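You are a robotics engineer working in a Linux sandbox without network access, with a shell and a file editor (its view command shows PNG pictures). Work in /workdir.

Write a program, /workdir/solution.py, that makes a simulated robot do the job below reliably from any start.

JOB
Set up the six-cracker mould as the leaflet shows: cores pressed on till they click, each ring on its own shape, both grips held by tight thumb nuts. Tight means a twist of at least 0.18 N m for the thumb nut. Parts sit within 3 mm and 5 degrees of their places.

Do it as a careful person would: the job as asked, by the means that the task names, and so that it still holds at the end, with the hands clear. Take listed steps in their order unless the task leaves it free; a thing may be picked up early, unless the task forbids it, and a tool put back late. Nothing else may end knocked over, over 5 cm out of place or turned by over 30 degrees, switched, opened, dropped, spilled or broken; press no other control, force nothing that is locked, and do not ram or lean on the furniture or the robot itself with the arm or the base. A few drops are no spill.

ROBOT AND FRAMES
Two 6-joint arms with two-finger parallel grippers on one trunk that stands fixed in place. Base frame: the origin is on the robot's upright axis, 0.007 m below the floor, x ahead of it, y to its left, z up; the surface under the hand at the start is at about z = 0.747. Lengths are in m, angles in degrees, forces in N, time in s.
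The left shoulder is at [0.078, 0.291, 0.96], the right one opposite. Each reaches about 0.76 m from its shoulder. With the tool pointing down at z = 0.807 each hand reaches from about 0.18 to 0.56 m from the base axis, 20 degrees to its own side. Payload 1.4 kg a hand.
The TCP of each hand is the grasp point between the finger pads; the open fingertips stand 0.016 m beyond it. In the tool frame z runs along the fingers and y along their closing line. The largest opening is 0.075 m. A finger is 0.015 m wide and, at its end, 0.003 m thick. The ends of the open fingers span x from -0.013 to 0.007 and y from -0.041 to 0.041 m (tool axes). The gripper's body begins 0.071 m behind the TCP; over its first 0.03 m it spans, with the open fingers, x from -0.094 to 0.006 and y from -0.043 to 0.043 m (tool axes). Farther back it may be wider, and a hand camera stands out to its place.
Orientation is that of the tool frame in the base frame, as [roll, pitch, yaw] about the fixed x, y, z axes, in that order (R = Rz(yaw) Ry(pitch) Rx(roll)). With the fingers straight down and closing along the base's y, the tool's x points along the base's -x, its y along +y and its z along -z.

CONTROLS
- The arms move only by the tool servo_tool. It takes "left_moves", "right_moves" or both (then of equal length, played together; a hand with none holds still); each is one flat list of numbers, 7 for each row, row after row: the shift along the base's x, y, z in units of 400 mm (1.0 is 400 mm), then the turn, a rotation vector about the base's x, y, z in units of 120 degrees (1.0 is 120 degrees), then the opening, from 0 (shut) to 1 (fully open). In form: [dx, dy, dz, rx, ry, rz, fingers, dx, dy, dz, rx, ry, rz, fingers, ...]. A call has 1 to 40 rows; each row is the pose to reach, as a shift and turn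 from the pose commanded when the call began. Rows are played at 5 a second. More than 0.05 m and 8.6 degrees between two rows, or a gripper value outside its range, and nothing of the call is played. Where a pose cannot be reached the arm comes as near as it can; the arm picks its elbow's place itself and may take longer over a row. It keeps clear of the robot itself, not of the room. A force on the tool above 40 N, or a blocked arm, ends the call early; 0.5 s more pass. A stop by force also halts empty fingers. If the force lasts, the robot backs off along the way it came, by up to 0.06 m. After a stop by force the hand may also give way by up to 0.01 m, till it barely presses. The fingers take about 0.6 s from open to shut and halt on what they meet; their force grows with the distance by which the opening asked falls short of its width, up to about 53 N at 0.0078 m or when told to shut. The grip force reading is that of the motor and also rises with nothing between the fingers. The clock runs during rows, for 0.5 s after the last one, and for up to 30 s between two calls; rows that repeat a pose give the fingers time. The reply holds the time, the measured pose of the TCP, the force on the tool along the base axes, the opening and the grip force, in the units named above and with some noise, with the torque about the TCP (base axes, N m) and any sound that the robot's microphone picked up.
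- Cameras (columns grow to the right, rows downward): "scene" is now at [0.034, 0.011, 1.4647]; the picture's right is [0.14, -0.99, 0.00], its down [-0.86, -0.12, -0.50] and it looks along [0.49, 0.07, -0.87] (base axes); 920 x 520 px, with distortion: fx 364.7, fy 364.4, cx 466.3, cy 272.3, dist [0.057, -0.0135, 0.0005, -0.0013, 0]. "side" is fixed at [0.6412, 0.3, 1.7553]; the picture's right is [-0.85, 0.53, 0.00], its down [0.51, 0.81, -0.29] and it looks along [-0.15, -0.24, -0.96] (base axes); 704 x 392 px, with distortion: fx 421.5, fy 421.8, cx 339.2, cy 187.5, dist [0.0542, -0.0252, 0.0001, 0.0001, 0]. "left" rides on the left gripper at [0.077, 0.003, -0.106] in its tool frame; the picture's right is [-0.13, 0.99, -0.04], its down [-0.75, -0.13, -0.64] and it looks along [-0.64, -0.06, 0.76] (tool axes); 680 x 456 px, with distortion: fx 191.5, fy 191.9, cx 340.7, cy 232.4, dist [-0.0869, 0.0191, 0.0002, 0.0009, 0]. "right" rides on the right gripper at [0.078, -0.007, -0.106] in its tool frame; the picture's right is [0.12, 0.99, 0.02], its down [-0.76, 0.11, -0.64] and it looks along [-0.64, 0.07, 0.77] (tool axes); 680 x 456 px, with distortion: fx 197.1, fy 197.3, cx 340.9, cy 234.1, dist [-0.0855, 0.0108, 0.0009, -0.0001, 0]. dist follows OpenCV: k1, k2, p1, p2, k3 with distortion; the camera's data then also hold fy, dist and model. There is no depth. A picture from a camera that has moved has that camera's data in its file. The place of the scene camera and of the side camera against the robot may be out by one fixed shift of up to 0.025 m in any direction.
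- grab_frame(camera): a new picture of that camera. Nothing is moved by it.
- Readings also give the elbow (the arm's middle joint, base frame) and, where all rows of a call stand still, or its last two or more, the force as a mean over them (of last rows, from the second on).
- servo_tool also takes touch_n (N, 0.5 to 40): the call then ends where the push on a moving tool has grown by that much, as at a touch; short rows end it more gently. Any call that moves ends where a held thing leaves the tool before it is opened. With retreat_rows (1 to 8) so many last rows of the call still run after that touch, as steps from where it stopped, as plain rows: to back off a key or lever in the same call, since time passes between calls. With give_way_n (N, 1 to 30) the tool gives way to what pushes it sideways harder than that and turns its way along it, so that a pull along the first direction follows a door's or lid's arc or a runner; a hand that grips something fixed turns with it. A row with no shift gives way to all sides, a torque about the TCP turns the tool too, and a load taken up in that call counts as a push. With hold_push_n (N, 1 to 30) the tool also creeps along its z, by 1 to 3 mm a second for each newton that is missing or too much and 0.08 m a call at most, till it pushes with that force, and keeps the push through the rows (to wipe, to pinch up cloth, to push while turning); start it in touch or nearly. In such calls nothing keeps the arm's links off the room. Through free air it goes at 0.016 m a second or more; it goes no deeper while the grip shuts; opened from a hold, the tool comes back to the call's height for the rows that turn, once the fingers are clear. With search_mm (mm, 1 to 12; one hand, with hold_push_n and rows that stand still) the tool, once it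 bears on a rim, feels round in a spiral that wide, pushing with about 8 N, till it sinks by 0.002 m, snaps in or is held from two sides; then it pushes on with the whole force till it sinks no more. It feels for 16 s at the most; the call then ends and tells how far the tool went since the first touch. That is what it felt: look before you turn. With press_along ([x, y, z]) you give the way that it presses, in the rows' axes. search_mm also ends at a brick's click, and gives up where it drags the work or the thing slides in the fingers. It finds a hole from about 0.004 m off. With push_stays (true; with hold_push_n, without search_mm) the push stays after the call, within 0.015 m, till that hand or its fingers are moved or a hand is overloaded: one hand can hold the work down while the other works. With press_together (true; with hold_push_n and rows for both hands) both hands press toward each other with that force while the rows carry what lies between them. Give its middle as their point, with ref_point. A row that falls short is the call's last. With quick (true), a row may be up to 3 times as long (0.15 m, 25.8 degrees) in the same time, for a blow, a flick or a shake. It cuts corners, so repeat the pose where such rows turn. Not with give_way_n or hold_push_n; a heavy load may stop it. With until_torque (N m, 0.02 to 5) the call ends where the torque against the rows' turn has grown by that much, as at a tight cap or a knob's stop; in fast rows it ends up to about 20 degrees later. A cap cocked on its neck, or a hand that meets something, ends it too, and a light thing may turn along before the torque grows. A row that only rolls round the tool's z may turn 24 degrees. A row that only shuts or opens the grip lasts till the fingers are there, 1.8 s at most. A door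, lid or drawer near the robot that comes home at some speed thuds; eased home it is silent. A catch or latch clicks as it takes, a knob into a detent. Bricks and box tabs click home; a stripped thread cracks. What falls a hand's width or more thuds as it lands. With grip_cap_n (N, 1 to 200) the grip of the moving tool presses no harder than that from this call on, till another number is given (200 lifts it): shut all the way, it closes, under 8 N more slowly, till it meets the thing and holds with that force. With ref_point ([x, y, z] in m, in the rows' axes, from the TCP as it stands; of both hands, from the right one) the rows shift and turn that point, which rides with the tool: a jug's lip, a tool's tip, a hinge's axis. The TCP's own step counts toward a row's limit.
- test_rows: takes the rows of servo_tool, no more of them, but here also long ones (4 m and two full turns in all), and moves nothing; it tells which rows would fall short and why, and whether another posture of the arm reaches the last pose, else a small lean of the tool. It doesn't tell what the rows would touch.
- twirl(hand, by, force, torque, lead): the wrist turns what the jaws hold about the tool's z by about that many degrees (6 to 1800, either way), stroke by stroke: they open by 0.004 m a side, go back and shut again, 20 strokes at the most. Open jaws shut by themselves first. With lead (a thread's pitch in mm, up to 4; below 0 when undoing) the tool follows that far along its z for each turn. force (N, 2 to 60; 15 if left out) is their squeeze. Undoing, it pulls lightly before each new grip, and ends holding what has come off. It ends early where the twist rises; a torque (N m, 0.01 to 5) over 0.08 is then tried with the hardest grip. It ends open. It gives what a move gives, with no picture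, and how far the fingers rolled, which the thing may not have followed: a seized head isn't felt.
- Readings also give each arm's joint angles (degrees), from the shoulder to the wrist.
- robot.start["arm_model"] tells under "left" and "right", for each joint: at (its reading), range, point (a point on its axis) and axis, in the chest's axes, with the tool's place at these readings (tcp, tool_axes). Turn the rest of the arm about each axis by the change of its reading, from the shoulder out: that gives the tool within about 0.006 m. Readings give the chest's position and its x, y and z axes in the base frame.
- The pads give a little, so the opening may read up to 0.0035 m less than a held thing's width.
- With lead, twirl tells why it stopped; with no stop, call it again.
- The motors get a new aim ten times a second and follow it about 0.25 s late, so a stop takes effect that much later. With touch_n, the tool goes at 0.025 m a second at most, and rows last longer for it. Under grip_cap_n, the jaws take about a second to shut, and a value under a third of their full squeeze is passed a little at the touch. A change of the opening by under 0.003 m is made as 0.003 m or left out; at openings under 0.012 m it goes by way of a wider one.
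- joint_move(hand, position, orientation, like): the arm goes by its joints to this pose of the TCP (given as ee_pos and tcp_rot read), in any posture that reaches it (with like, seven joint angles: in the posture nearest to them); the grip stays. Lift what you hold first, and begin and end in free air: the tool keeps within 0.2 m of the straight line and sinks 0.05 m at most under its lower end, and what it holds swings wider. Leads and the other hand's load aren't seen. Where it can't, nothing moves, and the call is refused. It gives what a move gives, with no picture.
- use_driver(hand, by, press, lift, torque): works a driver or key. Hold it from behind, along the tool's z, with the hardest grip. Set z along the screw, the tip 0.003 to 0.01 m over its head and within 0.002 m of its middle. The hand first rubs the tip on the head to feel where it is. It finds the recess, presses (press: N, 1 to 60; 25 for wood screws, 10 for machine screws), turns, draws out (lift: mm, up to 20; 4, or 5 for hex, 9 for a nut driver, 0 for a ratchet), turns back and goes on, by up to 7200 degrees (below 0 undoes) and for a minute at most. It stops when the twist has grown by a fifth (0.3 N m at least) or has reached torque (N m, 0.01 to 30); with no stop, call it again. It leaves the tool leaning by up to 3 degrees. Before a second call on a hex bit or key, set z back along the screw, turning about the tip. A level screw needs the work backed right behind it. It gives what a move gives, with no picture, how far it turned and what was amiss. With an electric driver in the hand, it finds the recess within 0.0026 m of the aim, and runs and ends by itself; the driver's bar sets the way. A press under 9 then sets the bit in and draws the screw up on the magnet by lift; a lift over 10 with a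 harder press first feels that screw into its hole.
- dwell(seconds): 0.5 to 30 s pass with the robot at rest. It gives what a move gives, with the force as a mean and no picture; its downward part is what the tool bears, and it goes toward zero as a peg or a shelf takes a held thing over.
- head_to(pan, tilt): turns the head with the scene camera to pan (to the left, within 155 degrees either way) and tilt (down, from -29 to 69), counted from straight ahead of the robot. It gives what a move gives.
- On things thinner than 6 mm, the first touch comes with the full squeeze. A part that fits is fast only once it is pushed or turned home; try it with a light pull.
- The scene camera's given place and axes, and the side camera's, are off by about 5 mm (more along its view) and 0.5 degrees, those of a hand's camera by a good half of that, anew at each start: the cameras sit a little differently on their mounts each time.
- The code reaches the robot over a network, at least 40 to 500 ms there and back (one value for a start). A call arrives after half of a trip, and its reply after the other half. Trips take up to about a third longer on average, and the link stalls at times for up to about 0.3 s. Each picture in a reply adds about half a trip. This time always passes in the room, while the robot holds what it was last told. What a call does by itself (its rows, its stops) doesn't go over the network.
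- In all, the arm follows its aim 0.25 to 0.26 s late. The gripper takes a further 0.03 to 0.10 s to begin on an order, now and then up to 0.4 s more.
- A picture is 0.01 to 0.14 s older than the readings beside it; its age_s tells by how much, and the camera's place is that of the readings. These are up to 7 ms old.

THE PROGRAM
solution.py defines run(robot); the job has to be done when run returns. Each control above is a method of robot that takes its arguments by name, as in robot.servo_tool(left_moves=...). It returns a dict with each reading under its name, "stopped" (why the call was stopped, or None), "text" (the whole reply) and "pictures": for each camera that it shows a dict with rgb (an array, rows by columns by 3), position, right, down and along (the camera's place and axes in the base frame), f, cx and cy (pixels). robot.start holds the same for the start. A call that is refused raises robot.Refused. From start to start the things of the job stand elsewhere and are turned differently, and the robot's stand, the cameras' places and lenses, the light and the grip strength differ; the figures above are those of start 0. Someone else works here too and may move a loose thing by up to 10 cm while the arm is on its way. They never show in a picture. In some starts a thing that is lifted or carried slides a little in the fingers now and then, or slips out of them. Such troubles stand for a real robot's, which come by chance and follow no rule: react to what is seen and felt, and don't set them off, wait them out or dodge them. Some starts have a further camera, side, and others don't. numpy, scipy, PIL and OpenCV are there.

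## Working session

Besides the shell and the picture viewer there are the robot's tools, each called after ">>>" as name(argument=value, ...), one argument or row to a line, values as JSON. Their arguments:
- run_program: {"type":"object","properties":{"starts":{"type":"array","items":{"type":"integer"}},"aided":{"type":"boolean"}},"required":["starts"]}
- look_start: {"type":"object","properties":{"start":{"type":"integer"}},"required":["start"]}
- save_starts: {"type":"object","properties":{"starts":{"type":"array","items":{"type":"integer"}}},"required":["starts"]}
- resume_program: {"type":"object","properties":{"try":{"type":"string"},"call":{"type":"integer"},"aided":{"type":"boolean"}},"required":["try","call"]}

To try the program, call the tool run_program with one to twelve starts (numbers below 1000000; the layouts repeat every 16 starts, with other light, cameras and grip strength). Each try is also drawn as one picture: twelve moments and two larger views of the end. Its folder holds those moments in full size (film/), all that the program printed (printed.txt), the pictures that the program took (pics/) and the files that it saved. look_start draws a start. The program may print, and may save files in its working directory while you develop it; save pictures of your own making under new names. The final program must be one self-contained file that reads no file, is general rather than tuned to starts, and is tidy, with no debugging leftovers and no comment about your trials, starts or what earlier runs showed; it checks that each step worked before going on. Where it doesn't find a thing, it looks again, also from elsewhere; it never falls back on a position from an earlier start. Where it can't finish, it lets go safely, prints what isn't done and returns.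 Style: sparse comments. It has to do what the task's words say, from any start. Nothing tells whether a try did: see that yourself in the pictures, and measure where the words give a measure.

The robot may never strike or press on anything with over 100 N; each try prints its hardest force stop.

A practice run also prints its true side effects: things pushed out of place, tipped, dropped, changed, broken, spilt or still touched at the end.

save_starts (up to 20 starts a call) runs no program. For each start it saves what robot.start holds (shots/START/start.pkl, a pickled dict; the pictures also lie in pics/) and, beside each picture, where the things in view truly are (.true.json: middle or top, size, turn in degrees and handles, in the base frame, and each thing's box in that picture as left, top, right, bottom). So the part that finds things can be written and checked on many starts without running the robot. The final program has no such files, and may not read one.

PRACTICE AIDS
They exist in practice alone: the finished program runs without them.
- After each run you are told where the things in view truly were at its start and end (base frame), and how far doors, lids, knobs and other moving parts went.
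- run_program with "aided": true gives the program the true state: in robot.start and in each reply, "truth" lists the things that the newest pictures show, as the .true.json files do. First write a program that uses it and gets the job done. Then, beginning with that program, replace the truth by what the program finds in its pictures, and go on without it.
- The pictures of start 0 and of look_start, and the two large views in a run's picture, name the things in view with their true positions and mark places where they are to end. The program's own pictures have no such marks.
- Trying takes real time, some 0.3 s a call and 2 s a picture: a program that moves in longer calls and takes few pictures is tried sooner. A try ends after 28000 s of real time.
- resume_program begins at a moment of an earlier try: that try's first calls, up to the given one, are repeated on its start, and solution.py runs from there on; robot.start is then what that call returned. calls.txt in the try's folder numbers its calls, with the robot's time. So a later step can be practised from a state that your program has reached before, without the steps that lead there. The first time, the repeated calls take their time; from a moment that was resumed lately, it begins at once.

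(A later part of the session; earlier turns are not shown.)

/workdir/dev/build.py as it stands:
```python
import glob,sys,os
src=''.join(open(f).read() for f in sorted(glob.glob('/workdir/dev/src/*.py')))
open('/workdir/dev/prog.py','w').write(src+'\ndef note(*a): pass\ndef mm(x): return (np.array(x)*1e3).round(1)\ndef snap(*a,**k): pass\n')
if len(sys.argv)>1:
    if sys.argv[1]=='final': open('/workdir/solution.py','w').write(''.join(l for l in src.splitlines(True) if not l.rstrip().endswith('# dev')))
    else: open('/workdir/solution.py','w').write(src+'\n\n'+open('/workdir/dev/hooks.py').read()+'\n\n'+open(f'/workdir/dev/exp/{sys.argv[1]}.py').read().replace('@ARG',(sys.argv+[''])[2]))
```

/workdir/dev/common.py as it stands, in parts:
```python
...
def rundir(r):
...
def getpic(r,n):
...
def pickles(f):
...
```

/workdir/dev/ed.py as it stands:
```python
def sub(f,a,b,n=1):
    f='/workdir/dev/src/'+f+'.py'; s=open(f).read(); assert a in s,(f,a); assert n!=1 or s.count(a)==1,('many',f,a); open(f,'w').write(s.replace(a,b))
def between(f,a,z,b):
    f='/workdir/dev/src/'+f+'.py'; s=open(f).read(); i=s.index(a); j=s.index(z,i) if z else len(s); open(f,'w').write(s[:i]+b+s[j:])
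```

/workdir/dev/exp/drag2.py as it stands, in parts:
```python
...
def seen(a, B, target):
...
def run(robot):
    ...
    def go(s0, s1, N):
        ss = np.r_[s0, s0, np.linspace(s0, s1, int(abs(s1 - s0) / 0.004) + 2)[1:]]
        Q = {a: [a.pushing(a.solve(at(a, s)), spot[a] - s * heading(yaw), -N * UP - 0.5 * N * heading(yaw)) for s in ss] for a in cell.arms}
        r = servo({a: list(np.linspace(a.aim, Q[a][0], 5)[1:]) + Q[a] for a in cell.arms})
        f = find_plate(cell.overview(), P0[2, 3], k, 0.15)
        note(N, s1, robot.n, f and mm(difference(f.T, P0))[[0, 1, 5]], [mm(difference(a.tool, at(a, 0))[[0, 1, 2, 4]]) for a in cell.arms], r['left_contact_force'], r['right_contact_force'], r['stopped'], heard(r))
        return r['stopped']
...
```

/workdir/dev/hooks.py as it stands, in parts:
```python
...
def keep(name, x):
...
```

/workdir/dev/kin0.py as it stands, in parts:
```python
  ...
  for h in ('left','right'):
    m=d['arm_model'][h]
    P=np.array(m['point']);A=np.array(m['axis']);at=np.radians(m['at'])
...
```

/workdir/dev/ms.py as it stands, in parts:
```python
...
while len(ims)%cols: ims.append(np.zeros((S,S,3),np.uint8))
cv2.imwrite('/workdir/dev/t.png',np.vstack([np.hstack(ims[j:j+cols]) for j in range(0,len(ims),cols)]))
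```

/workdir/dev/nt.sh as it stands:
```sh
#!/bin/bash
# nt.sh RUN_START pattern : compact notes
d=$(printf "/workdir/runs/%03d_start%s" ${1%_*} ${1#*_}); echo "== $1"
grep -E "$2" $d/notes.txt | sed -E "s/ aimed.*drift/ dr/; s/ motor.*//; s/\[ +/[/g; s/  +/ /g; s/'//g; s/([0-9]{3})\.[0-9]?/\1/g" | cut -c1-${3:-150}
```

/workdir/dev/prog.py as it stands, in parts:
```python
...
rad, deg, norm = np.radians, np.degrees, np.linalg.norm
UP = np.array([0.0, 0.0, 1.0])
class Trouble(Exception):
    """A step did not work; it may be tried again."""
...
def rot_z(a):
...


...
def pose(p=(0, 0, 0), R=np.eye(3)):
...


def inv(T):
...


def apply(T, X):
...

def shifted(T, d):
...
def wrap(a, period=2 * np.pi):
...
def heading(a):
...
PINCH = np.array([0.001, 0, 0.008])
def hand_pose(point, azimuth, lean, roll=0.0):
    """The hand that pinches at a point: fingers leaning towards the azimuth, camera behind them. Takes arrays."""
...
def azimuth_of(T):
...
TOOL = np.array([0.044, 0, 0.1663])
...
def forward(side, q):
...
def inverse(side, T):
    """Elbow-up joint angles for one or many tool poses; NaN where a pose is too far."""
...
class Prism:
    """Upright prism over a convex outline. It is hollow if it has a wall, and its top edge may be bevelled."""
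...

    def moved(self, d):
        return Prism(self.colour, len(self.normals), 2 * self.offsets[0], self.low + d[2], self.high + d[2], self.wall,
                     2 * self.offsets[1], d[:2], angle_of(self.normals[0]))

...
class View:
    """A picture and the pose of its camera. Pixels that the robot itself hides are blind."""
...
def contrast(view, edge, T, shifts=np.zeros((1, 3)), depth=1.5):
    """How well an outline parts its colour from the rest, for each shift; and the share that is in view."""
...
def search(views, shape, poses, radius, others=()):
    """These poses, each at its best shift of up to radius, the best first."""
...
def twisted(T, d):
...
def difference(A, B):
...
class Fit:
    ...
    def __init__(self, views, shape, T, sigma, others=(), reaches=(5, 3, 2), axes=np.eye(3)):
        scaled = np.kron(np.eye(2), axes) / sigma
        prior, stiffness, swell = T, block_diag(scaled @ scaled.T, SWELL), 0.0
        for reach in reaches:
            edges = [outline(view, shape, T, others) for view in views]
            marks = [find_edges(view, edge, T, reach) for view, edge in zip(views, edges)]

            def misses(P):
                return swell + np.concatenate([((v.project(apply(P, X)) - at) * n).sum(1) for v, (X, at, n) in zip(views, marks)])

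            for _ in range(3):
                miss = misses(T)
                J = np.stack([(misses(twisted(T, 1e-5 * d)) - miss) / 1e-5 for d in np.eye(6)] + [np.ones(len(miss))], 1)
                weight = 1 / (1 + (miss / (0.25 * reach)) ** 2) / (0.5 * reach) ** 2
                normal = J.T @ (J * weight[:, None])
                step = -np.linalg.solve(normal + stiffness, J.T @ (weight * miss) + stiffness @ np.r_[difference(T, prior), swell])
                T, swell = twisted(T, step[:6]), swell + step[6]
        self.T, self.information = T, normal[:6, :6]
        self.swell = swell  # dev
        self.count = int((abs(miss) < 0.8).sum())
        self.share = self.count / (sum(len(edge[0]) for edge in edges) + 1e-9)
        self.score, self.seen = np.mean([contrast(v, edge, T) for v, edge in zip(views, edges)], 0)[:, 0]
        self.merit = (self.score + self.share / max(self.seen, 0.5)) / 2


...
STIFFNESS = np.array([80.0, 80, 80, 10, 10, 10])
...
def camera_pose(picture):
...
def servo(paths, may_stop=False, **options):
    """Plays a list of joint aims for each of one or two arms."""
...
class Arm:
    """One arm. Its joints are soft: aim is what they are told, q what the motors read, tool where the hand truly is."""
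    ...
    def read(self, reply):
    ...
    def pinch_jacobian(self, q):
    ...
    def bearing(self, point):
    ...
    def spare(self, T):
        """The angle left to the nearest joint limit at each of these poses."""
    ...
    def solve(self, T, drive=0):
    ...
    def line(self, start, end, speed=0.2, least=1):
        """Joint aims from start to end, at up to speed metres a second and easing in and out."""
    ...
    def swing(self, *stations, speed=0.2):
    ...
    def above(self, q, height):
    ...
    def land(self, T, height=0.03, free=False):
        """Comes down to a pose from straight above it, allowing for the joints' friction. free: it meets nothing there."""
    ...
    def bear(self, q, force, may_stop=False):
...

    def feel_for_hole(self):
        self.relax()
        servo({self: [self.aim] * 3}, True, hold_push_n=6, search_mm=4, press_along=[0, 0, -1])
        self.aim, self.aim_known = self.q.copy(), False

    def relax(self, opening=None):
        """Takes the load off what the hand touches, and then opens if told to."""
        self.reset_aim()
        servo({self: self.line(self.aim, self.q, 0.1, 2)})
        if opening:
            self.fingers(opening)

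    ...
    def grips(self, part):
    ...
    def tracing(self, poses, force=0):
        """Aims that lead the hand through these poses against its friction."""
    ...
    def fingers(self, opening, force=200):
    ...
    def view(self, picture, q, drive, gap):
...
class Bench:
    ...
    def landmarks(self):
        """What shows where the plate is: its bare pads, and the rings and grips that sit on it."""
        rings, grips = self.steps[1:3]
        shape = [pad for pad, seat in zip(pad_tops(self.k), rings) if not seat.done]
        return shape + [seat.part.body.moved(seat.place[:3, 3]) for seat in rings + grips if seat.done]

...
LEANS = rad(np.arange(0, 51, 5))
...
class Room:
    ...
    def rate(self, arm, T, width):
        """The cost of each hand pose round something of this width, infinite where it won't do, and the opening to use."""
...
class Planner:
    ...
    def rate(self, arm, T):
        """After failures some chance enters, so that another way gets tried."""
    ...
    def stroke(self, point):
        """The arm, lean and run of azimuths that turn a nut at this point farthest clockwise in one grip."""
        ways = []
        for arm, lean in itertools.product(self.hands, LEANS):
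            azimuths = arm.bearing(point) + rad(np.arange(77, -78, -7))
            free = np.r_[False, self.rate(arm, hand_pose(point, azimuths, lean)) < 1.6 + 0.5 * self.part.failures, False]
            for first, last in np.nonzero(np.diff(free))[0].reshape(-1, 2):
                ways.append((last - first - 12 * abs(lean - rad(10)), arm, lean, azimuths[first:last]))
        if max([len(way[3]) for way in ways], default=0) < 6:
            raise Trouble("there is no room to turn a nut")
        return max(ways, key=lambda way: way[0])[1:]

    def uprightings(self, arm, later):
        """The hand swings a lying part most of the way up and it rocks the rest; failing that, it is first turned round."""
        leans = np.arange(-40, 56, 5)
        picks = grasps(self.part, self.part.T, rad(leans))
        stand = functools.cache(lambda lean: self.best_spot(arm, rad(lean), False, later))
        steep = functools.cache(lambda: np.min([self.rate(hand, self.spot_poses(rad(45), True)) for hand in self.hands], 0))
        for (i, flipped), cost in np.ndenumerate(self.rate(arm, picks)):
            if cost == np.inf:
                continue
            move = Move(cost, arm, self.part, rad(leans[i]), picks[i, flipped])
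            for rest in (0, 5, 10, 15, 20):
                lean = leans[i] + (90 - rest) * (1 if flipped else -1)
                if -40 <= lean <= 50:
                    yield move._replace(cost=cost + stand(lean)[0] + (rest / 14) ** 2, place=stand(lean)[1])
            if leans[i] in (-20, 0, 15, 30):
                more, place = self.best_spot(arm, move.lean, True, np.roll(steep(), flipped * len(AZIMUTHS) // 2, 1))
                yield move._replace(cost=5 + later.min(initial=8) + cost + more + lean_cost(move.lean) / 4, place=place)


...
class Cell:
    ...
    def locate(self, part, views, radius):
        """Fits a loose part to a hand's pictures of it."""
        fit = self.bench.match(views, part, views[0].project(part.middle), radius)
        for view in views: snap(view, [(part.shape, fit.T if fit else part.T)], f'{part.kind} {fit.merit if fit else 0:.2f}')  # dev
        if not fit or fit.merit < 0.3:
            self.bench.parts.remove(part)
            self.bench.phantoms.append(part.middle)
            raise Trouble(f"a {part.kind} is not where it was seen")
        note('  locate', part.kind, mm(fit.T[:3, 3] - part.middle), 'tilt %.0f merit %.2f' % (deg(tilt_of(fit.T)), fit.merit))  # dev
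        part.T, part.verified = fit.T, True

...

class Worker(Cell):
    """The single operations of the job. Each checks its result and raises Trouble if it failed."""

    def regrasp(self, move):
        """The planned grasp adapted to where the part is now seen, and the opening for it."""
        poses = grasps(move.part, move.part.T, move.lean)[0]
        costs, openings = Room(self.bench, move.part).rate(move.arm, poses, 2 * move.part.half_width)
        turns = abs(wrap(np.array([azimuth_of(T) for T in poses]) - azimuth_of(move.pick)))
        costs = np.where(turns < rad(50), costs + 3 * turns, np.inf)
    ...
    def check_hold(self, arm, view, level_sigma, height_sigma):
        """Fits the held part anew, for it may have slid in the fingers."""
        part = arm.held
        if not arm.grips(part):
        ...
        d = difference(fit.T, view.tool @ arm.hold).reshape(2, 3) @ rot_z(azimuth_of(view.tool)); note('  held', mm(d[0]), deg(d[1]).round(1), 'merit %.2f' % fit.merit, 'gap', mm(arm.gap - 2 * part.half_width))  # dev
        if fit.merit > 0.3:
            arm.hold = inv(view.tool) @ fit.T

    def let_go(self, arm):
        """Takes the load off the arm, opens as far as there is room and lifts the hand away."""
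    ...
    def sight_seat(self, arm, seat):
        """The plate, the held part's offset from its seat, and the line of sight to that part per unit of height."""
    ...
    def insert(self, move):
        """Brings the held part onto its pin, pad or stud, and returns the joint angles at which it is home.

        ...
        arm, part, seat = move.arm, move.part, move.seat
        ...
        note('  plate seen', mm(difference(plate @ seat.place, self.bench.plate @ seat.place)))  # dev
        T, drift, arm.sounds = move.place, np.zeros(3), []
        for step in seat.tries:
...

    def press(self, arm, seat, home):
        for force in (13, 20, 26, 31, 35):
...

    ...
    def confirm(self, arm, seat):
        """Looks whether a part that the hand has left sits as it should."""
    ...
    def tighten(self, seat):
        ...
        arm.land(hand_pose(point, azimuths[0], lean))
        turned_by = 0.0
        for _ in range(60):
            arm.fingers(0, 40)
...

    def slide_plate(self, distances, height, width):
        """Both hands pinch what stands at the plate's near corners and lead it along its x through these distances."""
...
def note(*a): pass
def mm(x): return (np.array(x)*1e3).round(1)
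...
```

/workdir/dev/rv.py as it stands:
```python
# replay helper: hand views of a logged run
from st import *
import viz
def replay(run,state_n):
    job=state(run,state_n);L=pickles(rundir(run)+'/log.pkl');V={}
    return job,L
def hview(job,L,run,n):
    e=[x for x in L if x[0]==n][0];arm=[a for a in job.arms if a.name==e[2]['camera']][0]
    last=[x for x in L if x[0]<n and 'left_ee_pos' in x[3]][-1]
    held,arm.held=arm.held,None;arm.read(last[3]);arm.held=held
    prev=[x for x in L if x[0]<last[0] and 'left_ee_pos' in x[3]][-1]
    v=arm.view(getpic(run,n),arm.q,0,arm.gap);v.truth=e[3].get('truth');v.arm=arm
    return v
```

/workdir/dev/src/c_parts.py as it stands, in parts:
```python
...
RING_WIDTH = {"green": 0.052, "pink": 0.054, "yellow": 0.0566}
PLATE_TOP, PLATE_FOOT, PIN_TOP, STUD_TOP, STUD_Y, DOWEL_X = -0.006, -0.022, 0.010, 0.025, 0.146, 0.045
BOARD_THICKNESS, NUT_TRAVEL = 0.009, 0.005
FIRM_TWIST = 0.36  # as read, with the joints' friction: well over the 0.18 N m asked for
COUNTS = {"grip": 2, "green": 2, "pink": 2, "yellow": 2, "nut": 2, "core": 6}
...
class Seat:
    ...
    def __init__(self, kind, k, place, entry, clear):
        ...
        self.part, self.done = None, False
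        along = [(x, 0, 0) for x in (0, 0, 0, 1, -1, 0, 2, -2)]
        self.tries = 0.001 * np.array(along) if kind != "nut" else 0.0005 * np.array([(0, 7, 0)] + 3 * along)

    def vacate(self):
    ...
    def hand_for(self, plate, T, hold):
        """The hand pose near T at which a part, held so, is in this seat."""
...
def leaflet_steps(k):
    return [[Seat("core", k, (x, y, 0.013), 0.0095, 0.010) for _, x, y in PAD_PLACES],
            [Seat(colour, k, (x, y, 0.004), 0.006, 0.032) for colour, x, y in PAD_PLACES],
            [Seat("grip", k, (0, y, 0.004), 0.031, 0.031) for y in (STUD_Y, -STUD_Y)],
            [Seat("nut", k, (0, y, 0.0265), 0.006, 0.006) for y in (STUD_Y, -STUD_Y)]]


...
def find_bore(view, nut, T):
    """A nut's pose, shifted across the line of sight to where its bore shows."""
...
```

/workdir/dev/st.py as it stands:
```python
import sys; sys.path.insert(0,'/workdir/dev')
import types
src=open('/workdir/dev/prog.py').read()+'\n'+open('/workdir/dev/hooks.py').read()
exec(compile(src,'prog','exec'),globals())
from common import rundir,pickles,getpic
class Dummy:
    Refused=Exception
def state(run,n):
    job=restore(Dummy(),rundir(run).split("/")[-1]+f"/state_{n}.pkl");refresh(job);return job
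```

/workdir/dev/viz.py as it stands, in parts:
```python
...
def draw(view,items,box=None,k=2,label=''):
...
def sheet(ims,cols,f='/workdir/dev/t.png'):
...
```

```bash
cd /workdir && cp -r dev/src dev/src_v3 && python3 - <<'E'
import sys; sys.path.insert(0,'dev')
from ed import *
sub('b_vision','''    def moved(self, d):
        return Prism(self.colour, len(self.normals), 2 * self.offsets[0], self.low + d[2], self.high + d[2], self.wall,
''','''    def filled(self, d=(0, 0, 0)):
        return Prism(self.colour, len(self.normals), 2 * self.offsets[0], self.low + d[2], self.high + d[2], 0.0,
''')
sub('b_vision','''        self.score, self.seen = np.mean([contrast(v, edge, T) for v, edge in zip(views, edges)], 0)[:, 0]
        self.merit = (self.score + self.share / max(self.seen, 0.5)) / 2
''','''        scores, seen = np.array([contrast(v, edge, T) for v, edge in zip(views, edges)])[..., 0].T
        self.merit = min((scores.mean() + self.share / max(seen.mean(), 0.5)) / 2, 0.15 + scores[seen > 0.4].min(initial=1))
''')
sub('f_bench','body.moved(','body.filled(')
sub('c_parts','= -0.006, -0.022, 0.010, 0.025, 0.146, 0.045','= -0.007, -0.022, 0.012, 0.025, 0.146, 0.045')
sub('c_parts','''        along = [(x, 0, 0) for x in (0, 0, 0, 1, -1, 0, 2, -2)]
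        self.tries = 0.001 * np.array(along) if kind != "nut" else 0.0005 * np.array([(0, 7, 0)] + 3 * along)
''','''        self.tries = [(0.0008 * x, 0, 0) for x in (0, 0, 0, 1, -1, 0, 2, -2)] * (3 if kind == "nut" else 1)
''')
sub('c_parts','(x, y, 0.004), 0.006, 0.032)','(x, y, 0.003), 0.007, 0.033)')
sub('c_parts','(0, y, 0.004), 0.031, 0.031)','(0, y, 0.003), 0.031, 0.032)')
sub('c_parts','(0, y, 0.0265), 0.006, 0.006)','(0, y, 0.0258), 0.0059, 0.006)')
between('d_arm','    def feel_for_hole','    def relax','''    def wiggle(self, T, force):
        """Bears down lightly at T while it twists the held part to and fro and pushes it round with growing force."""
        middle, path = (T @ self.hold)[:3, 3], []
        for i, size in enumerate(np.r_[np.linspace(0.2, 1, 26), 0.5, 0]):
            turn = pose(middle, rot_z(rad(3) * np.sin(np.pi * (i + 1) / 2))) @ pose(-middle)
            q = self.solve(turn @ T)
            path.append(q + self.pinch_jacobian(q).T @ (force * size * heading(0.7 * i) - 2.5 * UP) / STIFFNESS)
        servo({self: self.line(self.aim, path[0]) + path[1:]})

''')
sub('i_handling','''        if fit.merit > 0.3:
            arm.hold = inv(view.tool) @ fit.T
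''','''        if part.kind == "nut":
            arm.hold = inv(view.tool) @ find_bore(view, part, view.tool @ arm.hold)[0]
        elif fit.merit > 0.3:
            arm.hold = inv(view.tool) @ fit.T
''')
between('i_handling','        T, drift, arm.sounds = move.place','    def press(','''        T, drift, gauged, arm.sounds = move.place, np.zeros(3), part.kind != "nut", []
        for step in seat.tries:
            T = seat.hand_for(plate, T, arm.hold)
            axes = rot_z(azimuth_of(T))
            aside = axes @ (step if gauged else (0, 0.004, 0))
            home = shifted(T, aside - drift)
            arm.land(shifted(home, (seat.entry - 0.003) * UP), seat.clear - seat.entry + 0.022)
            arm.bear(arm.solve(home), 3)
            _, off, sight = self.sight_seat(arm, seat)
            note('  peck', self.robot.n, part.kind, mm(off @ axes), 'aimed', mm(aside @ axes)[:2], 'drift', mm(drift @ axes)[:2], 'motor', mm(difference(arm.tool, home)[:3] @ axes))  # dev
            drift += 0.4 * np.clip(off - aside, -0.003, 0.003) * [1, 1, 0]
            if part.kind not in ("core", "nut") and SUNK < off[2] < seat.clear - 0.006:
                arm.wiggle(shifted(home, off[2] * UP), 3)
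                arm.bear(arm.solve(home), 3)
                off = self.sight_seat(arm, seat)[1]
                note('  wiggle', self.robot.n, part.kind, mm(off @ axes))  # dev
            if gauged and off[2] < SUNK and norm(off[:2]) < 0.005:
                seat.part, part.seat = part, seat
                return arm.solve(home)
            gauged |= abs(off @ axes[:, 1]) > 0.0015
            if part.kind in ("core", "nut") and gauged:
                arm.hold = shifted(arm.hold, np.clip(seat.entry - off[2], -0.005, 0.004) * sight @ T[:3, :3])
        raise Trouble(f"the {seat} does not go on")

''')
sub('i_handling','class Worker(Cell):','''SUNK = 0.0026


class Worker(Cell):''')
between('i_handling','        turned_by = 0.0\n','    def slide_plate','''        turned_by, idle_twists = 0.0, [0.08]
        for _ in range(60):
            arm.fingers(0, 40)
            note('  grip', self.robot.n, mm(apply(arm.tool, PINCH) - point), mm(arm.gap), 'twist', arm.twist)  # dev
            if not arm.grips(nut):
                break
            stopped = servo({arm: arm.tracing(hand_pose(point, azimuths, lean), 2)}, may_stop=True, until_torque=0.21)["stopped"]
            turned_by += wrap(azimuths[0] - azimuth_of(arm.tool))
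            note('  stroke', self.robot.n, deg(turned_by).round(), mm(apply(arm.tool, PINCH) - point), 'twist', arm.twist, (stopped or '')[:18])  # dev
            if stopped or arm.twist > np.median(idle_twists) + 0.12:
                seat.done = self.twist_tight(arm, point, lean, azimuths, opening, np.median(idle_twists))
            else:
                idle_twists.append(arm.twist)
            if seat.done or turned_by > rad(9 * 360):
                break
            self.swing_back(arm, point, lean, azimuths[0], opening)
        self.let_go(arm)
        self.confirm(arm, seat)
        if not seat.done:
            raise Trouble(f"the {seat} does not get tight")

    def swing_back(self, arm, point, lean, azimuth, opening):
        """Opens, and turns the hand about a nut to a new azimuth."""
        arm.relax(opening)
        turn = wrap(azimuth - azimuth_of(arm.tool))
        shares = np.linspace(0, 1, int(abs(turn) / rad(7)) + 3)
        heights = 0.005 * np.minimum(3 * np.sin(np.pi * shares), 1)[:, None]
        servo({arm: arm.tracing(hand_pose(point + heights * UP, azimuth + (shares - 1) * turn, lean))})
        for _ in range(3):
            short = point[2] - apply(arm.tool, PINCH)[2]
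            if abs(short) > 0.0025:
                servo({arm: [arm.above(arm.aim, short)] * 2})

    def twist_tight(self, arm, point, lean, azimuths, opening, idle_twist):
        """Turns on in small steps until the twist is well over the one asked for; tells whether it got there."""
        start = min(azimuths.mean() + rad(25), azimuths[0])
        self.swing_back(arm, point, lean, start, opening)
        arm.fingers(0)
        twists = [0.0]
        for azimuth in np.arange(start, max(start - rad(70), azimuths[-1]), -rad(3)):
            servo({arm: arm.tracing(hand_pose(point, azimuth - rad([0, 3]), lean))})
            twists.append(arm.twist - max(idle_twist, 0.08))
            if np.mean(twists[-2:]) > FIRM_TWIST or (len(twists) > 6 and max(twists[-3:]) < 0.06):
                break
        note('  twists', np.array(twists), idle_twist, arm.sounds)  # dev
        return np.mean(twists[-2:]) > FIRM_TWIST

''')
sub('c_parts','FIRM_TWIST = 0.36  # as read, with the joints\' friction: well over the 0.18 N m asked for','FIRM_TWIST = 0.28  # beyond the joints\' friction: well over the 0.18 N m asked for')
between('g_plan','        ways = []\n        for arm, lean in itertools.product(self.hands, LEANS):','    def uprightings','''        ways = []
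        for arm, lean in itertools.product(self.hands, LEANS):
            azimuths = arm.bearing(point) + rad(np.arange(77, -78, -7))
            costs = self.rate(arm, hand_pose(point, azimuths, lean), by_chance=False)
            for limit in (0.15, 0.5, 1.2):
                for first, last in np.nonzero(np.diff(np.r_[False, costs < limit, False]))[0].reshape(-1, 2):
                    worth = np.log(last - first) - limit - abs(lean - rad(15)) + 0.2 * self.part.failures * self.whim.random()
                    ways += [(worth, arm, lean, azimuths[first:last])] * int(last - first > 6)
        if not ways:
            raise Trouble("there is no room to turn a nut")
        return max(ways, key=lambda way: way[0])[1:]

''')
sub('g_plan','costs = self.rate(arm, hand_pose(point, azimuths, lean), by_chance=False)','costs = self.room.rate(arm, hand_pose(point, azimuths, lean), 2 * self.part.half_width)[0]')
sub('h_cell','if not fit or fit.merit < 0.3:','if not fit or fit.merit < 0.26:')
E
python3 dev/build.py; python3 dev/b1.py | awk '{print $1,$2,$0}' | sed -E 's/^([^ ]+ [^ ]+).*(z on axis [0-9.]+).*(truth.*)/\1 \2 \3/' | grep -E '2[134]\.\]'; dev/nt.sh 29_18 'MOVE|TROUBLE|STATE|audit|^k|landed' 170 | head -50
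```

```text
29_19 260 z on axis 34.4 truth [ 0.  0. 21.] 0
29_19 275 z on axis 34.4 truth [ 0.  0. 21.] 0
== 29_18
k 1.053 draw 0.000
audit 46 MISSED green [0.206, 0.571, 0.756] t0; MISSED nut [0.167, 0.471, 0.753] t0; EXTRA nut [0.451 -0.025 0.746]; EXTRA green [0.198 0.592 0.749]
STATE 47 0 0 0 0
MOVE 47 green [197 591 748] tilt 0 cost inf False
MOVE 47 pink [302 611 758] tilt 0 cost 0.2 (left, 20, -6, far middle pink ring, [505, 468, 785], 38, 20)
 landed [-0.3 -1.8 -5. ] opening 69.8
 landed [-0.7 0.4 0.6] opening 69.8
audit 69 MISSED green [0.206, 0.571, 0.756] t0; MISSED nut [0.167, 0.471, 0.753] t0; EXTRA nut [0.469 -0.049 0.746]; EXTRA green [0.198 0.593 0.749]
STATE 70 0 1 0 0
MOVE 70 green [197 593 748] tilt 0 cost inf False
MOVE 70 pink [503 179 758] tilt 0 cost 0.0 (left, 20, -18, near middle pink ring, [439, 415, 785], 38, 20)
 landed [-0.9 -0.9 2.4] opening 75.0
audit 89 MISSED green [0.206, 0.571, 0.756] t0; MISSED nut [0.167, 0.471, 0.753] t0; EXTRA nut [0.45 -0.025 0.746]; EXTRA green [0.198 0.593 0.749]
STATE 90 0 2 0 0
MOVE 90 green [197 593 748] tilt 0 cost inf False
MOVE 90 yellow [383 663 758] tilt 3 cost 0.6 (left, 5, -8, near left yellow ring, [390, 480, 786], 38, 4)
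TROUBLE 92 a yellow is not where it was seen [advance, deliver, take, locate]
audit 96 MISSED green [0.206, 0.571, 0.756] t0; MISSED nut [0.167, 0.471, 0.753] t0; EXTRA nut [0.45 -0.025 0.746]; EXTRA green [0.198 0.593 0.749]
STATE 97 0 2 0 0
MOVE 97 green [197 593 748] tilt 0 cost inf False
MOVE 97 yellow [323 604 758] tilt 0 cost 0.1 (left, 25, 58, far right yellow ring, [555, 405, 785], -6, 25)
 landed [-0.7 -1.2 -1.4] opening 75.0
audit 116 MISSED green [0.206, 0.571, 0.756] t0; MISSED nut [0.167, 0.471, 0.753] t0; EXTRA nut [0.45 -0.025 0.746]; EXTRA green [0.198 0.593 0.749]
STATE 117 0 3 0 0
MOVE 117 green [197 593 748] tilt 0 cost inf False
MOVE 117 yellow [606 210 758] tilt 0 cost 0.0 (left, 25, -6, near left yellow ring, [387, 479, 785], 23, 25)
 landed [-0.7 -0.1 3.6] opening 75.0
 landed [-0.2 -0.4 1.5] opening 75.0
audit 142 MISSED green [0.206, 0.571, 0.756] t0; MISSED nut [0.167, 0.471, 0.753] t0; EXTRA nut [0.45 -0.025 0.746]; EXTRA green [0.198 0.593 0.749]
STATE 143 0 4 0 0
MOVE 143 green [197 593 748] tilt 0 cost inf False
MOVE 143 green [686 302 758] tilt 0 cost 0.8 (left, 45, 32, far left green ring, [451, 530, 784], 38, 45)
 landed [-1.3 0.1 2. ] opening 74.7
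audit 162 MISSED green [0.206, 0.571, 0.756] t0; MISSED nut [0.167, 0.471, 0.753] t0; EXTRA nut [0.45 -0.025 0.746]; EXTRA green [0.198 0.593 0.749]
STATE 163 0 5 0 0
MOVE 163 green [197 593 748] tilt 0 cost inf False
MOVE 169 core [201 392 759] tilt 90 cost inf False
MOVE 169 grip [319 408 758] tilt 0 cost 1.8 (left, 20, -52, None, [305, 399, 769], -240, 20)
 landed [-0.3 14.3 18. ] opening 57.9
 landed [-0.4 12.8 16.9] opening 57.9
 landed [0.2 14.4 18.3] opening 57.9
TROUBLE 180 the hand does not get to a grip [advance, deliver, take]
audit 184 MISSED green [0.206, 0.571, 0.756] t0; MISSED nut [0.167, 0.471, 0.753] t0; EXTRA nut [0.451 -0.025 0.746]; EXTRA green [0.198 0.593 0.749]
STATE 185 0 5 0 0
MOVE 185 green [197 593 748] tilt 0 cost inf False
MOVE 191 core [201 392 759] tilt 90 cost inf False
MOVE 191 grip [319 406 756] tilt 0 cost 1.8 (left, 20, -52, None, [305, 399, 769], -240, 20)
 landed [-1.4 14.5 21.3] opening 57.9
 landed [0.7 13.3 17.1] opening 57.9
```

```bash
cd /workdir && python3 dev/b1.py 2>&1 | tail -5; python3 - <<'E'
import sys; sys.path.insert(0,'/workdir/dev')
from rv import *
job,L=replay('29_18',47);B=job.bench
pic=getpic('29_18',46);v=View(pic,job.head_error@camera_pose(pic),job.palette)
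im=viz.draw(v,[(p.shape,p.T) for p in B.parts]+[([Prism('wood',4,2*B.board_half[0],-.009,0,length=2*B.board_half[1])],B.board,(0,0,255))],(150,80,770,440),2)
cv2.imwrite('/workdir/dev/t.png',im)
D={e[0]:e for e in L}
for n in (172,173,174,175,176): print(n,D[n][1],[l for l in D[n][3]['text'].splitlines() if not l.startswith(('left_','right_','chest','head','t:'))],D[n][3].get('left_joint angles'),D[n][3].get('left_contact_force'))
E
```

```text
29_16 320 [-3.3  0.7  5.8] dark 0.73 z on axis 34.6 at 39: [-4.3  0.4] slope -1.03 truth [ 1.   0.2 21. ] 0
29_16 323 [-3.1  0.6  5.6] dark 0.70 z on axis 34.7 at 39: [-4.3  0.3] slope -1.03 truth [ 1.   0.2 21. ] 0
29_16 326 [-3.2  0.7  5.8] dark 0.76 z on axis 34.7 at 39: [-4.3  0.4] slope -1.05 truth [ 1.   0.2 21. ] 0
29_16 329 [ 0.9  0.6 11.2] dark 0.74 z on axis 44.3 at 39: [ 5.6 -0.2] slope -1.09 truth [ 5.1  0.1 27. ] 1
29_16 332 [1.6 0.3 0.5] dark 0.77 z on axis 34.4 at 39: [-4.9  0.5] slope -1.11 truth [ 1.   0.2 21. ] 0
172 servo_tool ["left joints allow a turn about the tool's z of: [30.0, -210.0]"] [-28.8, 22.0, 0.0, 126.1, 31.6, 62.0, -80.0] [-1.4, 1.0, 2.6]
173 grab_frame ['taken'] None None
174 servo_tool ["left joints allow a turn about the tool's z of: [20.0, -220.0]"] [-32.8, 23.0, 0.0, 113.5, 51.1, 55.5, -88.0] [2.0, 0.4, -2.8]
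175 servo_tool ["left joints allow a turn about the tool's z of: [30.0, -210.0]"] [-28.8, 21.7, 0.0, 126.7, 31.1, 62.2, -79.8] [-0.8, 0.1, 1.5]
176 grab_frame ['taken'] None None
```

View /workdir/dev/t.png

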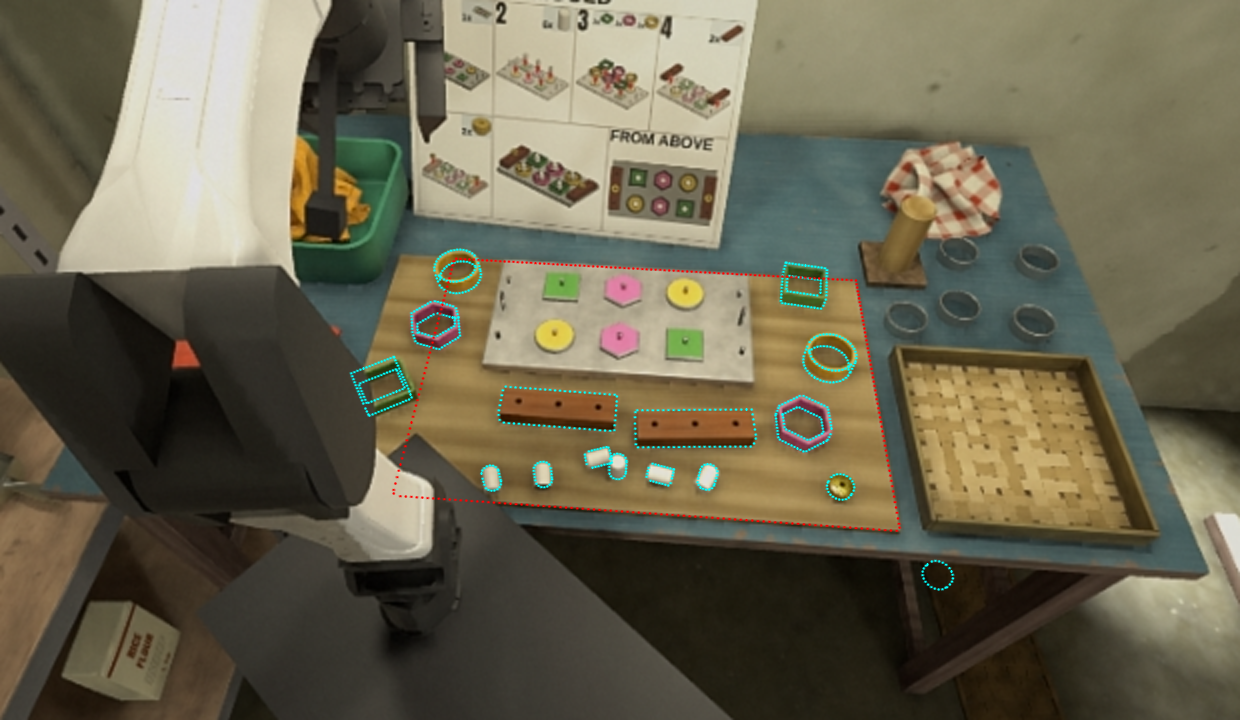

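```bash
cd /workdir && python3 - <<'E'
import sys; sys.path.insert(0,'/workdir/dev')
from rv import *
job,L=replay('29_18',163);arm=job.arms[0]
aim=arm.aim.copy();print(deg(arm.errors[:6]).round(1))
for n,name,k,r in L:
    if 163<n<=180 and name=='servo_tool' and 'left_moves' in k:
        row=np.array(k['left_moves'][-7:]);T=twisted(forward(-1,aim),np.r_[row[:3]*.4,rad(row[3:6]*120)]);aim=inverse(-1,T);arm.read(r)
        print(n,deg(aim).round(1),deg(aim-arm.q).round(1),mm(T[:3,3]),r['left_contact_force'],r['left_torque'],r['t'],len(k['left_moves'])//7)
print(L[0][3]['arm_model']['left'] if 'arm_model' in L[0][3] else '')
print([(t['name'],t['centre'],t['tilt']) for t in L[0][3]['truth']])
E
```

```text
[-0.   0.2 -0.1  0.9  3.  -2.3]
164 [-41.3   0.6 145.1  33.3  -3.   35.9] [ 0.   3.1  0.1  0.  -0.1  0. ] [217.3 392.5 816.2] [-1.5, -3.0, 0.8] [0.05, -0.04, 0.0] 288.9 16
166 [-25.2   0.  145.6  33.3  -3.  -37.9] [ 2.6  1.4  1.7 -2.1  2.8  2.3] [213.  392.2 813.5] [0.8, -0.7, 0.5] [0.0, 0.05, 0.01] 294.3 20
168 [-44.4  -0.2 148.4  30.7  -3.   47.9] [-0.8  6.9  0.3 -0.2 -0.9 -0.5] [213.1 392.1 808.5] [0.5, 0.1, 1.9] [0.01, 0.04, 0.0] 300.6 24
170 [-27.4  10.4 129.6  33.3 -24.8 -77.9] [  3.7  -3.8   9.4 -10.7   5.3   6. ] [331.6 406.5 828. ] [-1.5, -0.3, 0.6] [-0.01, -0.02, -0.01] 308.2 29
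172 [-24.8  20.1 135.   19.8 -22.1 -73.8] [  4.   -1.9   8.9 -11.8   5.9   6.2] [321.9 395.4 766.9] [-1.4, 1.0, 2.6] [-0.09, 0.04, -0.04] 311.4 9
174 [-30.2  17.8 122.8  40.2 -30.4 -82.6] [  2.6  -5.3   9.3 -10.9   4.1   5.4] [337.5 407.8 821. ] [2.0, 0.4, -2.8] [0.06, 0.01, 0.02] 313.7 4
175 [-24.4  20.  135.4  19.2 -21.7 -73.2] [  4.4  -1.7   8.7 -11.9   6.1   6.5] [321.7 394.2 766. ] [-0.8, 0.1, 1.5] [-0.01, 0.04, -0.03] 315.9 7
177 [-30.2  17.5 123.3  39.7 -30.2 -82.4] [  2.7  -5.7   9.9 -11.5   4.1   5.7] [335.9 407.6 820.2] [0.2, -1.4, -2.3] [0.04, 0.02, -0.01] 318.0 4
178 [-24.6  19.9 135.4  19.3 -21.8 -73.4] [  4.2  -1.6   8.7 -11.5   6.    6.2] [321.5 394.9 766.5] [0.1, 0.4, 1.9] [-0.08, 0.03, -0.01] 320.3 7
180 [-30.2  17.2 123.3  39.5 -30.2 -82.2] [  2.8  -5.6   9.7 -11.3   4.2   5.8] [337.4 408.1 821.3] [-0.2, 0.2, -2.5] [0.07, 0.04, 0.03] 322.4 4
{'at': [0.63, -6.6, 0.0, 105.06, 81.49, 90.35, 0.16], 'range': [[-148.0, 173.0], [-88.0, 118.0], [0.0, 0.0], [2.0, 175.0], [-88.0, 88.0], [2.0, 178.0], [-118.0, 118.0]], 'point': [[0.06, 0.3, -0.0409], [0.08, 0.2998, 0.0], [0.08, 0.2998, 0.0], [0.0496, 0.3001, 0.2622], [0.3008, 0.2973, 0.2856], [0.3403, 0.2969, 0.2116], [0.3009, 0.2976, 0.1763]], 'axis': [[0.0, 0.0, -1.0], [0.0109, 0.9999, 0.0], [0.0, 0.0, 0.0], [0.0109, 0.9999, 0.0], [0.0109, 0.9999, 0.0], [0.9999, -0.0109, 0.001], [-0.0011, -0.0061, 1.0]], 'slides': [False, False, False, False, False, False, False], 'tcp': [0.257, 0.2987, 0.0452], 'tool_axes': [[-1.0, 0.0081, -0.001], [0.0081, 0.9999, 0.0062], [0.0011, 0.0061, -1.0]]}
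[('round ring', [0.391, 0.653, 0.756], 0), ('six-sided ring', [0.308, 0.602, 0.756], 0), ('square ring', [0.206, 0.571, 0.756], 0), ('round ring', [0.611, 0.198, 0.756], 0), ('six-sided ring', [0.503, 0.168, 0.756], 0), ('square ring', [0.69, 0.289, 0.756], 0), ('wooden grip', [0.324, 0.396, 0.756], 0), ('wooden grip', [0.412, 0.259, 0.756], 0), ('mould core', [0.204, 0.385, 0.755], 90), ('mould core', [0.247, 0.347, 0.755], 90), ('mould core', [0.306, 0.316, 0.755], 90), ('mould core', [0.312, 0.291, 0.759], 0), ('mould core', [0.338, 0.25, 0.755], 90), ('mould core', [0.369, 0.208, 0.755], 90), ('thumb nut', [0.167, 0.471, 0.753], 0), ('thumb nut', [0.463, 0.092, 0.753], 0)]
```

```bash
cd /workdir && python3 - <<'E'
import sys,glob,collections,re; sys.path.insert(0,'/workdir/dev')
from common import *
C=collections.Counter();ex={}
for d in sorted(glob.glob('/workdir/runs/029*')):
    for n,name,k,r in pickles(d+'/log.pkl'):
        for l in (r.get('text') or r.get('refused')).splitlines():
            if not l.startswith(('left_','right_','chest','head','t:')):
                key=re.sub(r'-?[\d.]+','#',l);C[key]+=1;ex.setdefault(key,[]).append((d[-7:],n,l))
for k,c in C.most_common(): print(c,ex[k][0],[e[:2] for e in ex[k][1:6]] if c<60 else '')
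D={e[0]:e for e in pickles(rundir('29_18')+'/log.pkl')}
for n in (164,166,168): print([l for l in D[n][3]['text'].splitlines() if not l.startswith(('left_','right_','chest','head','t:'))],list(D[n][3].keys()))
E
```

```text
1130 ('_start0', 2, "left joints allow a turn about the tool's z of: [120.0, -120.0]") 
1013 ('_start0', 5, 'taken') 
863 ('_start0', 4, "right joints allow a turn about the tool's z of: [120.0, -120.0]") 
12 ('_start0', 99, 'heard: snap') [('_start0', 127), ('_start0', 179), ('_start0', 247), ('_start0', 317), ('_start0', 391)]
7 ('start16', 359, 'stopped in row 15 (left hand): the torque grew by the amount asked; the commanded pose is now the measured one') [('start16', 398), ('start16', 442), ('start19', 352), ('start20', 201), ('start20', 235)]
2 ('start18', 164, "left hand out of reach, approached as far as the arm can: row 16 (row 16: the arm would meet the robot's body; short by 0.011 m and 3.0 degrees)") [('start18', 168)]
["left hand out of reach, approached as far as the arm can: row 16 (row 16: the arm would meet the robot's body; short by 0.011 m and 3.0 degrees)", "left joints allow a turn about the tool's z of: [150.0, 0.0]"] ['stopped', 'text', 't', 'left_ee_pos', 'left_tcp_rot', 'left_contact_force', 'left_torque', 'left_finger_gap', 'left_gripper_force', 'left_joint angles', 'left_elbow', 'left hand out of reach, approached as far as the arm can', 'right_ee_pos', 'right_tcp_rot', 'right_contact_force', 'right_torque', 'right_finger_gap', 'right_gripper_force', 'right_joint angles', 'right_elbow', "left joints allow a turn about the tool's z of", 'chest position', 'chest axes', 'head pan, tilt', 'truth']
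["left joints allow a turn about the tool's z of: [40.0, -70.0]"] ['stopped', 'text', 't', 'left_ee_pos', 'left_tcp_rot', 'left_contact_force', 'left_torque', 'left_finger_gap', 'left_gripper_force', 'left_joint angles', 'left_elbow', 'right_ee_pos', 'right_tcp_rot', 'right_contact_force', 'right_torque', 'right_finger_gap', 'right_gripper_force', 'right_joint angles', 'right_elbow', "left joints allow a turn about the tool's z of", 'chest position', 'chest axes', 'head pan, tilt', 'truth']
["left hand out of reach, approached as far as the arm can: row 24 (row 24: the arm would meet the robot's body; short by 0.012 m and 3.0 degrees)", "left joints allow a turn about the tool's z of: [180.0, 0.0]"] ['stopped', 'text', 't', 'left_ee_pos', 'left_tcp_rot', 'left_contact_force', 'left_torque', 'left_finger_gap', 'left_gripper_force', 'left_joint angles', 'left_elbow', 'left hand out of reach, approached as far as the arm can', 'right_ee_pos', 'right_tcp_rot', 'right_contact_force', 'right_torque', 'right_finger_gap', 'right_gripper_force', 'right_joint angles', 'right_elbow', "left joints allow a turn about the tool's z of", 'chest position', 'chest axes', 'head pan, tilt', 'truth']
```

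```bash
cd /workdir && cat > dev/exp/body.py <<'E'
def run(robot):
    import re
    arms = [Arm(robot, 'left'), Arm(robot, 'right')]; rng = np.random.default_rng(int(_os.getcwd().split('start')[-1]))
    arm = arms[0]; arms[1].swing(np.r_[-0.6, rad([-15, 90, 65, 0, 0])])
    arm.swing(inverse(-1, hand_pose(np.array([.42, .3, .86]), 0, 0.1)))
    start = forward(-1, arm.aim)
    for i in range(260):
        b, az, lean, z = rng.uniform(-1.1, 1.3), rng.uniform(-1.9, 1.9), rng.uniform(-.6, .9), rng.choice([.755, .78, .82, .87])
        rs = np.arange(.40, .12, -.01); Ts = hand_pose(arm.root * [1, 1, 0] + z * UP + rs[:, None] * heading(b), b + az, lean)
        ok = arm.spare(Ts) > 0
        if not ok[:6].all(): continue
        n = len(ok) if ok.all() else ok.argmin()
        rows = [float(x) for T in Ts[:n] for d in [difference(T, start)] for x in (*d[:3] / .4, *deg(d[3:]) / 120, 1)]
        try: r = robot.test_rows(left_moves=rows)
        except robot.Refused as e: note(e); continue
        keep('body', (b, az, lean, z, rs[:n], Ts[:n], r['text']))
        if i < 4: print(r['text'][:300])
E
python3 dev/build.py body
```

```text
(no output)
```

>>> run_program(
  starts=[0,18],
)

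```text
start 0: the program ran to its end; ended at 33 s after 239 calls; force stops 0; side effects: none; picture: runs/030_start0/film.png
truly, at the start (base frame, m): round ring middle [0.702, 0.274, 0.761], turned -53.0 degrees; six-sided ring middle [0.529, 0.263, 0.765], turned -44.0 degrees; square ring middle [0.452, 0.314, 0.765], turned -28.0 degrees; round ring middle [0.447, -0.223, 0.765], turned -37.0 degrees; six-sided ring middle [0.354, -0.178, 0.765], turned 37.0 degrees; square ring middle [0.57, -0.22, 0.765], turned -106.0 degrees; wooden grip middle [0.429, 0.158, 0.765], turned 63.0 degrees; wooden grip middle [0.37, -0.025, 0.765], turned 86.0 degrees; mould core middle [0.393, 0.211, 0.764], turned 46.0 degrees; mould core middle [0.292, 0.14, 0.755], turned -129.0 degrees; mould core middle [0.332, 0.107, 0.768], turned 144.0 degrees; mould core middle [0.322, 0.064, 0.764], turned 60.0 degrees; mould core middle [0.316, -0.01, 0.764], turned 74.0 degrees; mould core middle [0.319, -0.083, 0.764], turned -97.0 degrees; thumb nut middle [0.322, 0.266, 0.754], turned -180.0 degrees; thumb nut middle [0.277, -0.143, 0.763], turned 152.0 degrees
truly, at the end (base frame, m): round ring middle [0.702, 0.274, 0.761], turned -53.0 degrees; six-sided ring middle [0.529, 0.263, 0.765], turned -44.0 degrees; square ring middle [0.452, 0.314, 0.765], turned -28.0 degrees; round ring middle [0.447, -0.223, 0.765], turned -37.0 degrees; six-sided ring middle [0.354, -0.178, 0.765], turned 37.0 degrees; square ring middle [0.57, -0.22, 0.765], turned -106.0 degrees; wooden grip middle [0.429, 0.158, 0.765], turned 63.0 degrees; wooden grip middle [0.37, -0.025, 0.765], turned 86.0 degrees; mould core middle [0.393, 0.211, 0.764], turned 46.0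 degrees; mould core middle [0.292, 0.14, 0.755], turned -129.0 degrees; mould core middle [0.332, 0.107, 0.768], turned 144.0 degrees; mould core middle [0.322, 0.064, 0.764], turned 60.0 degrees; mould core middle [0.316, -0.01, 0.764], turned 74.0 degrees; mould core middle [0.319, -0.083, 0.764], turned -97.0 degrees; thumb nut middle [0.322, 0.266, 0.754], turned -180.0 degrees; thumb nut middle [0.277, -0.143, 0.763], turned 152.0 degrees
every row is in reach
left hand would fall short: row 19, 20, 21, 22, 23, 24 (row 19: the arm would meet the robot's body; short by 0.011 m and 0.0 degrees; no clear posture reaches the last pose from here)
every row is in reach
left hand would fall short: row 18, 19, 20, 21, 22, 23, 24, 25, 26, 27, 28, 29 (row 18: the arm would meet the robot's body; short by 0.008 m and 0.0 degrees; no clear posture reaches the last pose from here)

start 18: the program ran to its end; ended at 77 s after 231 calls; force stops 0; side effects: none; picture: runs/030_start18/film.png
truly, at the start (base frame, m): round ring middle [0.391, 0.653, 0.756], turned 146.0 degrees; six-sided ring middle [0.308, 0.602, 0.756], turned 85.0 degrees; square ring middle [0.206, 0.571, 0.756], turned 160.0 degrees; round ring middle [0.611, 0.198, 0.756], turned -159.0 degrees; six-sided ring middle [0.503, 0.168, 0.756], turned -169.0 degrees; square ring middle [0.69, 0.289, 0.756], turned -59.0 degrees; wooden grip middle [0.324, 0.396, 0.756], turned 127.0 degrees; wooden grip middle [0.412, 0.259, 0.756], turned 133.0 degrees; mould core middle [0.204, 0.385, 0.755], turned -61.0 degrees; mould core middle [0.247, 0.347, 0.755], turned 6.0 degrees; mould core middle [0.306, 0.316, 0.755], turned 67.0 degrees; mould core middle [0.312, 0.291, 0.759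], turned -175.0 degrees; mould core middle [0.338, 0.25, 0.755], turned 17.0 degrees; mould core middle [0.369, 0.208, 0.755], turned 121.0 degrees; thumb nut middle [0.167, 0.471, 0.753], turned 28.0 degrees; thumb nut middle [0.463, 0.092, 0.753], turned -82.0 degrees
truly, at the end (base frame, m): round ring middle [0.391, 0.653, 0.756], turned 146.0 degrees; six-sided ring middle [0.308, 0.602, 0.756], turned 85.0 degrees; square ring middle [0.206, 0.571, 0.756], turned 160.0 degrees; round ring middle [0.611, 0.198, 0.756], turned -159.0 degrees; six-sided ring middle [0.503, 0.168, 0.756], turned -169.0 degrees; square ring middle [0.69, 0.289, 0.756], turned -59.0 degrees; wooden grip middle [0.324, 0.396, 0.756], turned 127.0 degrees; wooden grip middle [0.412, 0.259, 0.756], turned 133.0 degrees; mould core middle [0.204, 0.385, 0.755], turned -61.0 degrees; mould core middle [0.247, 0.347, 0.755], turned 6.0 degrees; mould core middle [0.306, 0.316, 0.755], turned 67.0 degrees; mould core middle [0.312, 0.291, 0.759], turned -175.0 degrees; mould core middle [0.338, 0.25, 0.755], turned 17.0 degrees; mould core middle [0.369, 0.208, 0.755], turned 121.0 degrees; thumb nut middle [0.167, 0.471, 0.753], turned 28.0 degrees; thumb nut middle [0.463, 0.092, 0.753], turned -82.0 degrees
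left hand would fall short: row 28, 29 (row 28: the arm would meet the robot's body; short by 0.01 m and 0.0 degrees; no clear posture reaches the last pose from here)
left hand would fall short: row 13, 14, 15, 16, 17, 18, 19, 20 (row 13: the arm would meet the robot's body; short by 0.011 m and 0.0 degrees; no clear posture reaches the last pose from here; it does with the tool turned by [-30.0, 3.0, 0.0] degrees about the base axes)
every row is in reach
```

```bash
cd /workdir && cat > dev/b3.py <<'E'
from st import *
import re
D=pickles(rundir('30_0')+'/body.pkl')+pickles(rundir('30_18')+'/body.pkl')
good=[];bad=[];rows=[]
for b,az,lean,z,rs,Ts,text in D:
    m=re.search(r'\(row (\d+): (.*?); short by ([\d.]+)',text)
    if m and 'body' in m[2]:
        i=int(m[1])-1
        if i>0: good+=list(Ts[:i]);bad.append(Ts[i]);rows.append((deg(b),deg(az),deg(lean),z,rs[i]))
    elif not m: good+=list(Ts)
    else: print(m[2])
good=np.array(good);bad=np.array(bad);print(len(D),len(good),len(bad))
np.savez('/workdir/dev/body.npz',good=good,bad=bad)
pts={'tip':(0,0,.015),'cam':(.077,0,-.106),'horn':(-.094,0,-.085),'wrist':-TOOL}
ims=[]
for nm,p in pts.items():
    im=np.full((500,370,3),255,np.uint8)
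    def px(X): return (int((X[0])*1000),int((0.55-X[1])*1000))
    cv2.rectangle(im,px((0,.36)),px((.125,0)),(0,0,0));cv2.circle(im,px((.06,.3)),4,(0,0,0))
    for T in good: cv2.circle(im,px(apply(T,p)),1,(0,200,0),-1)
    for T in bad: cv2.circle(im,px(apply(T,p)),2,(0,0,255),-1)
    cv2.putText(im,nm,(5,20),0,.6,(0,0,0));ims.append(im)
for nm,p in pts.items():
    im=np.full((500,370,3),255,np.uint8)
    def px(X): return (int((X[0])*1000),int((1.15-X[2])*1000))
    cv2.rectangle(im,px((0,0,.895)),px((.125,0,.795)),(0,0,0))
    for T in good:
        if apply(T,p)[1]<.36: cv2.circle(im,px(apply(T,p)),1,(0,200,0),-1)
    for T in bad:
        if apply(T,p)[1]<.36: cv2.circle(im,px(apply(T,p)),2,(0,0,255),-1)
    ims.append(im)
import viz;viz.sheet(ims,4)
E
python3 dev/b3.py
```

```text
462 9838 356
```

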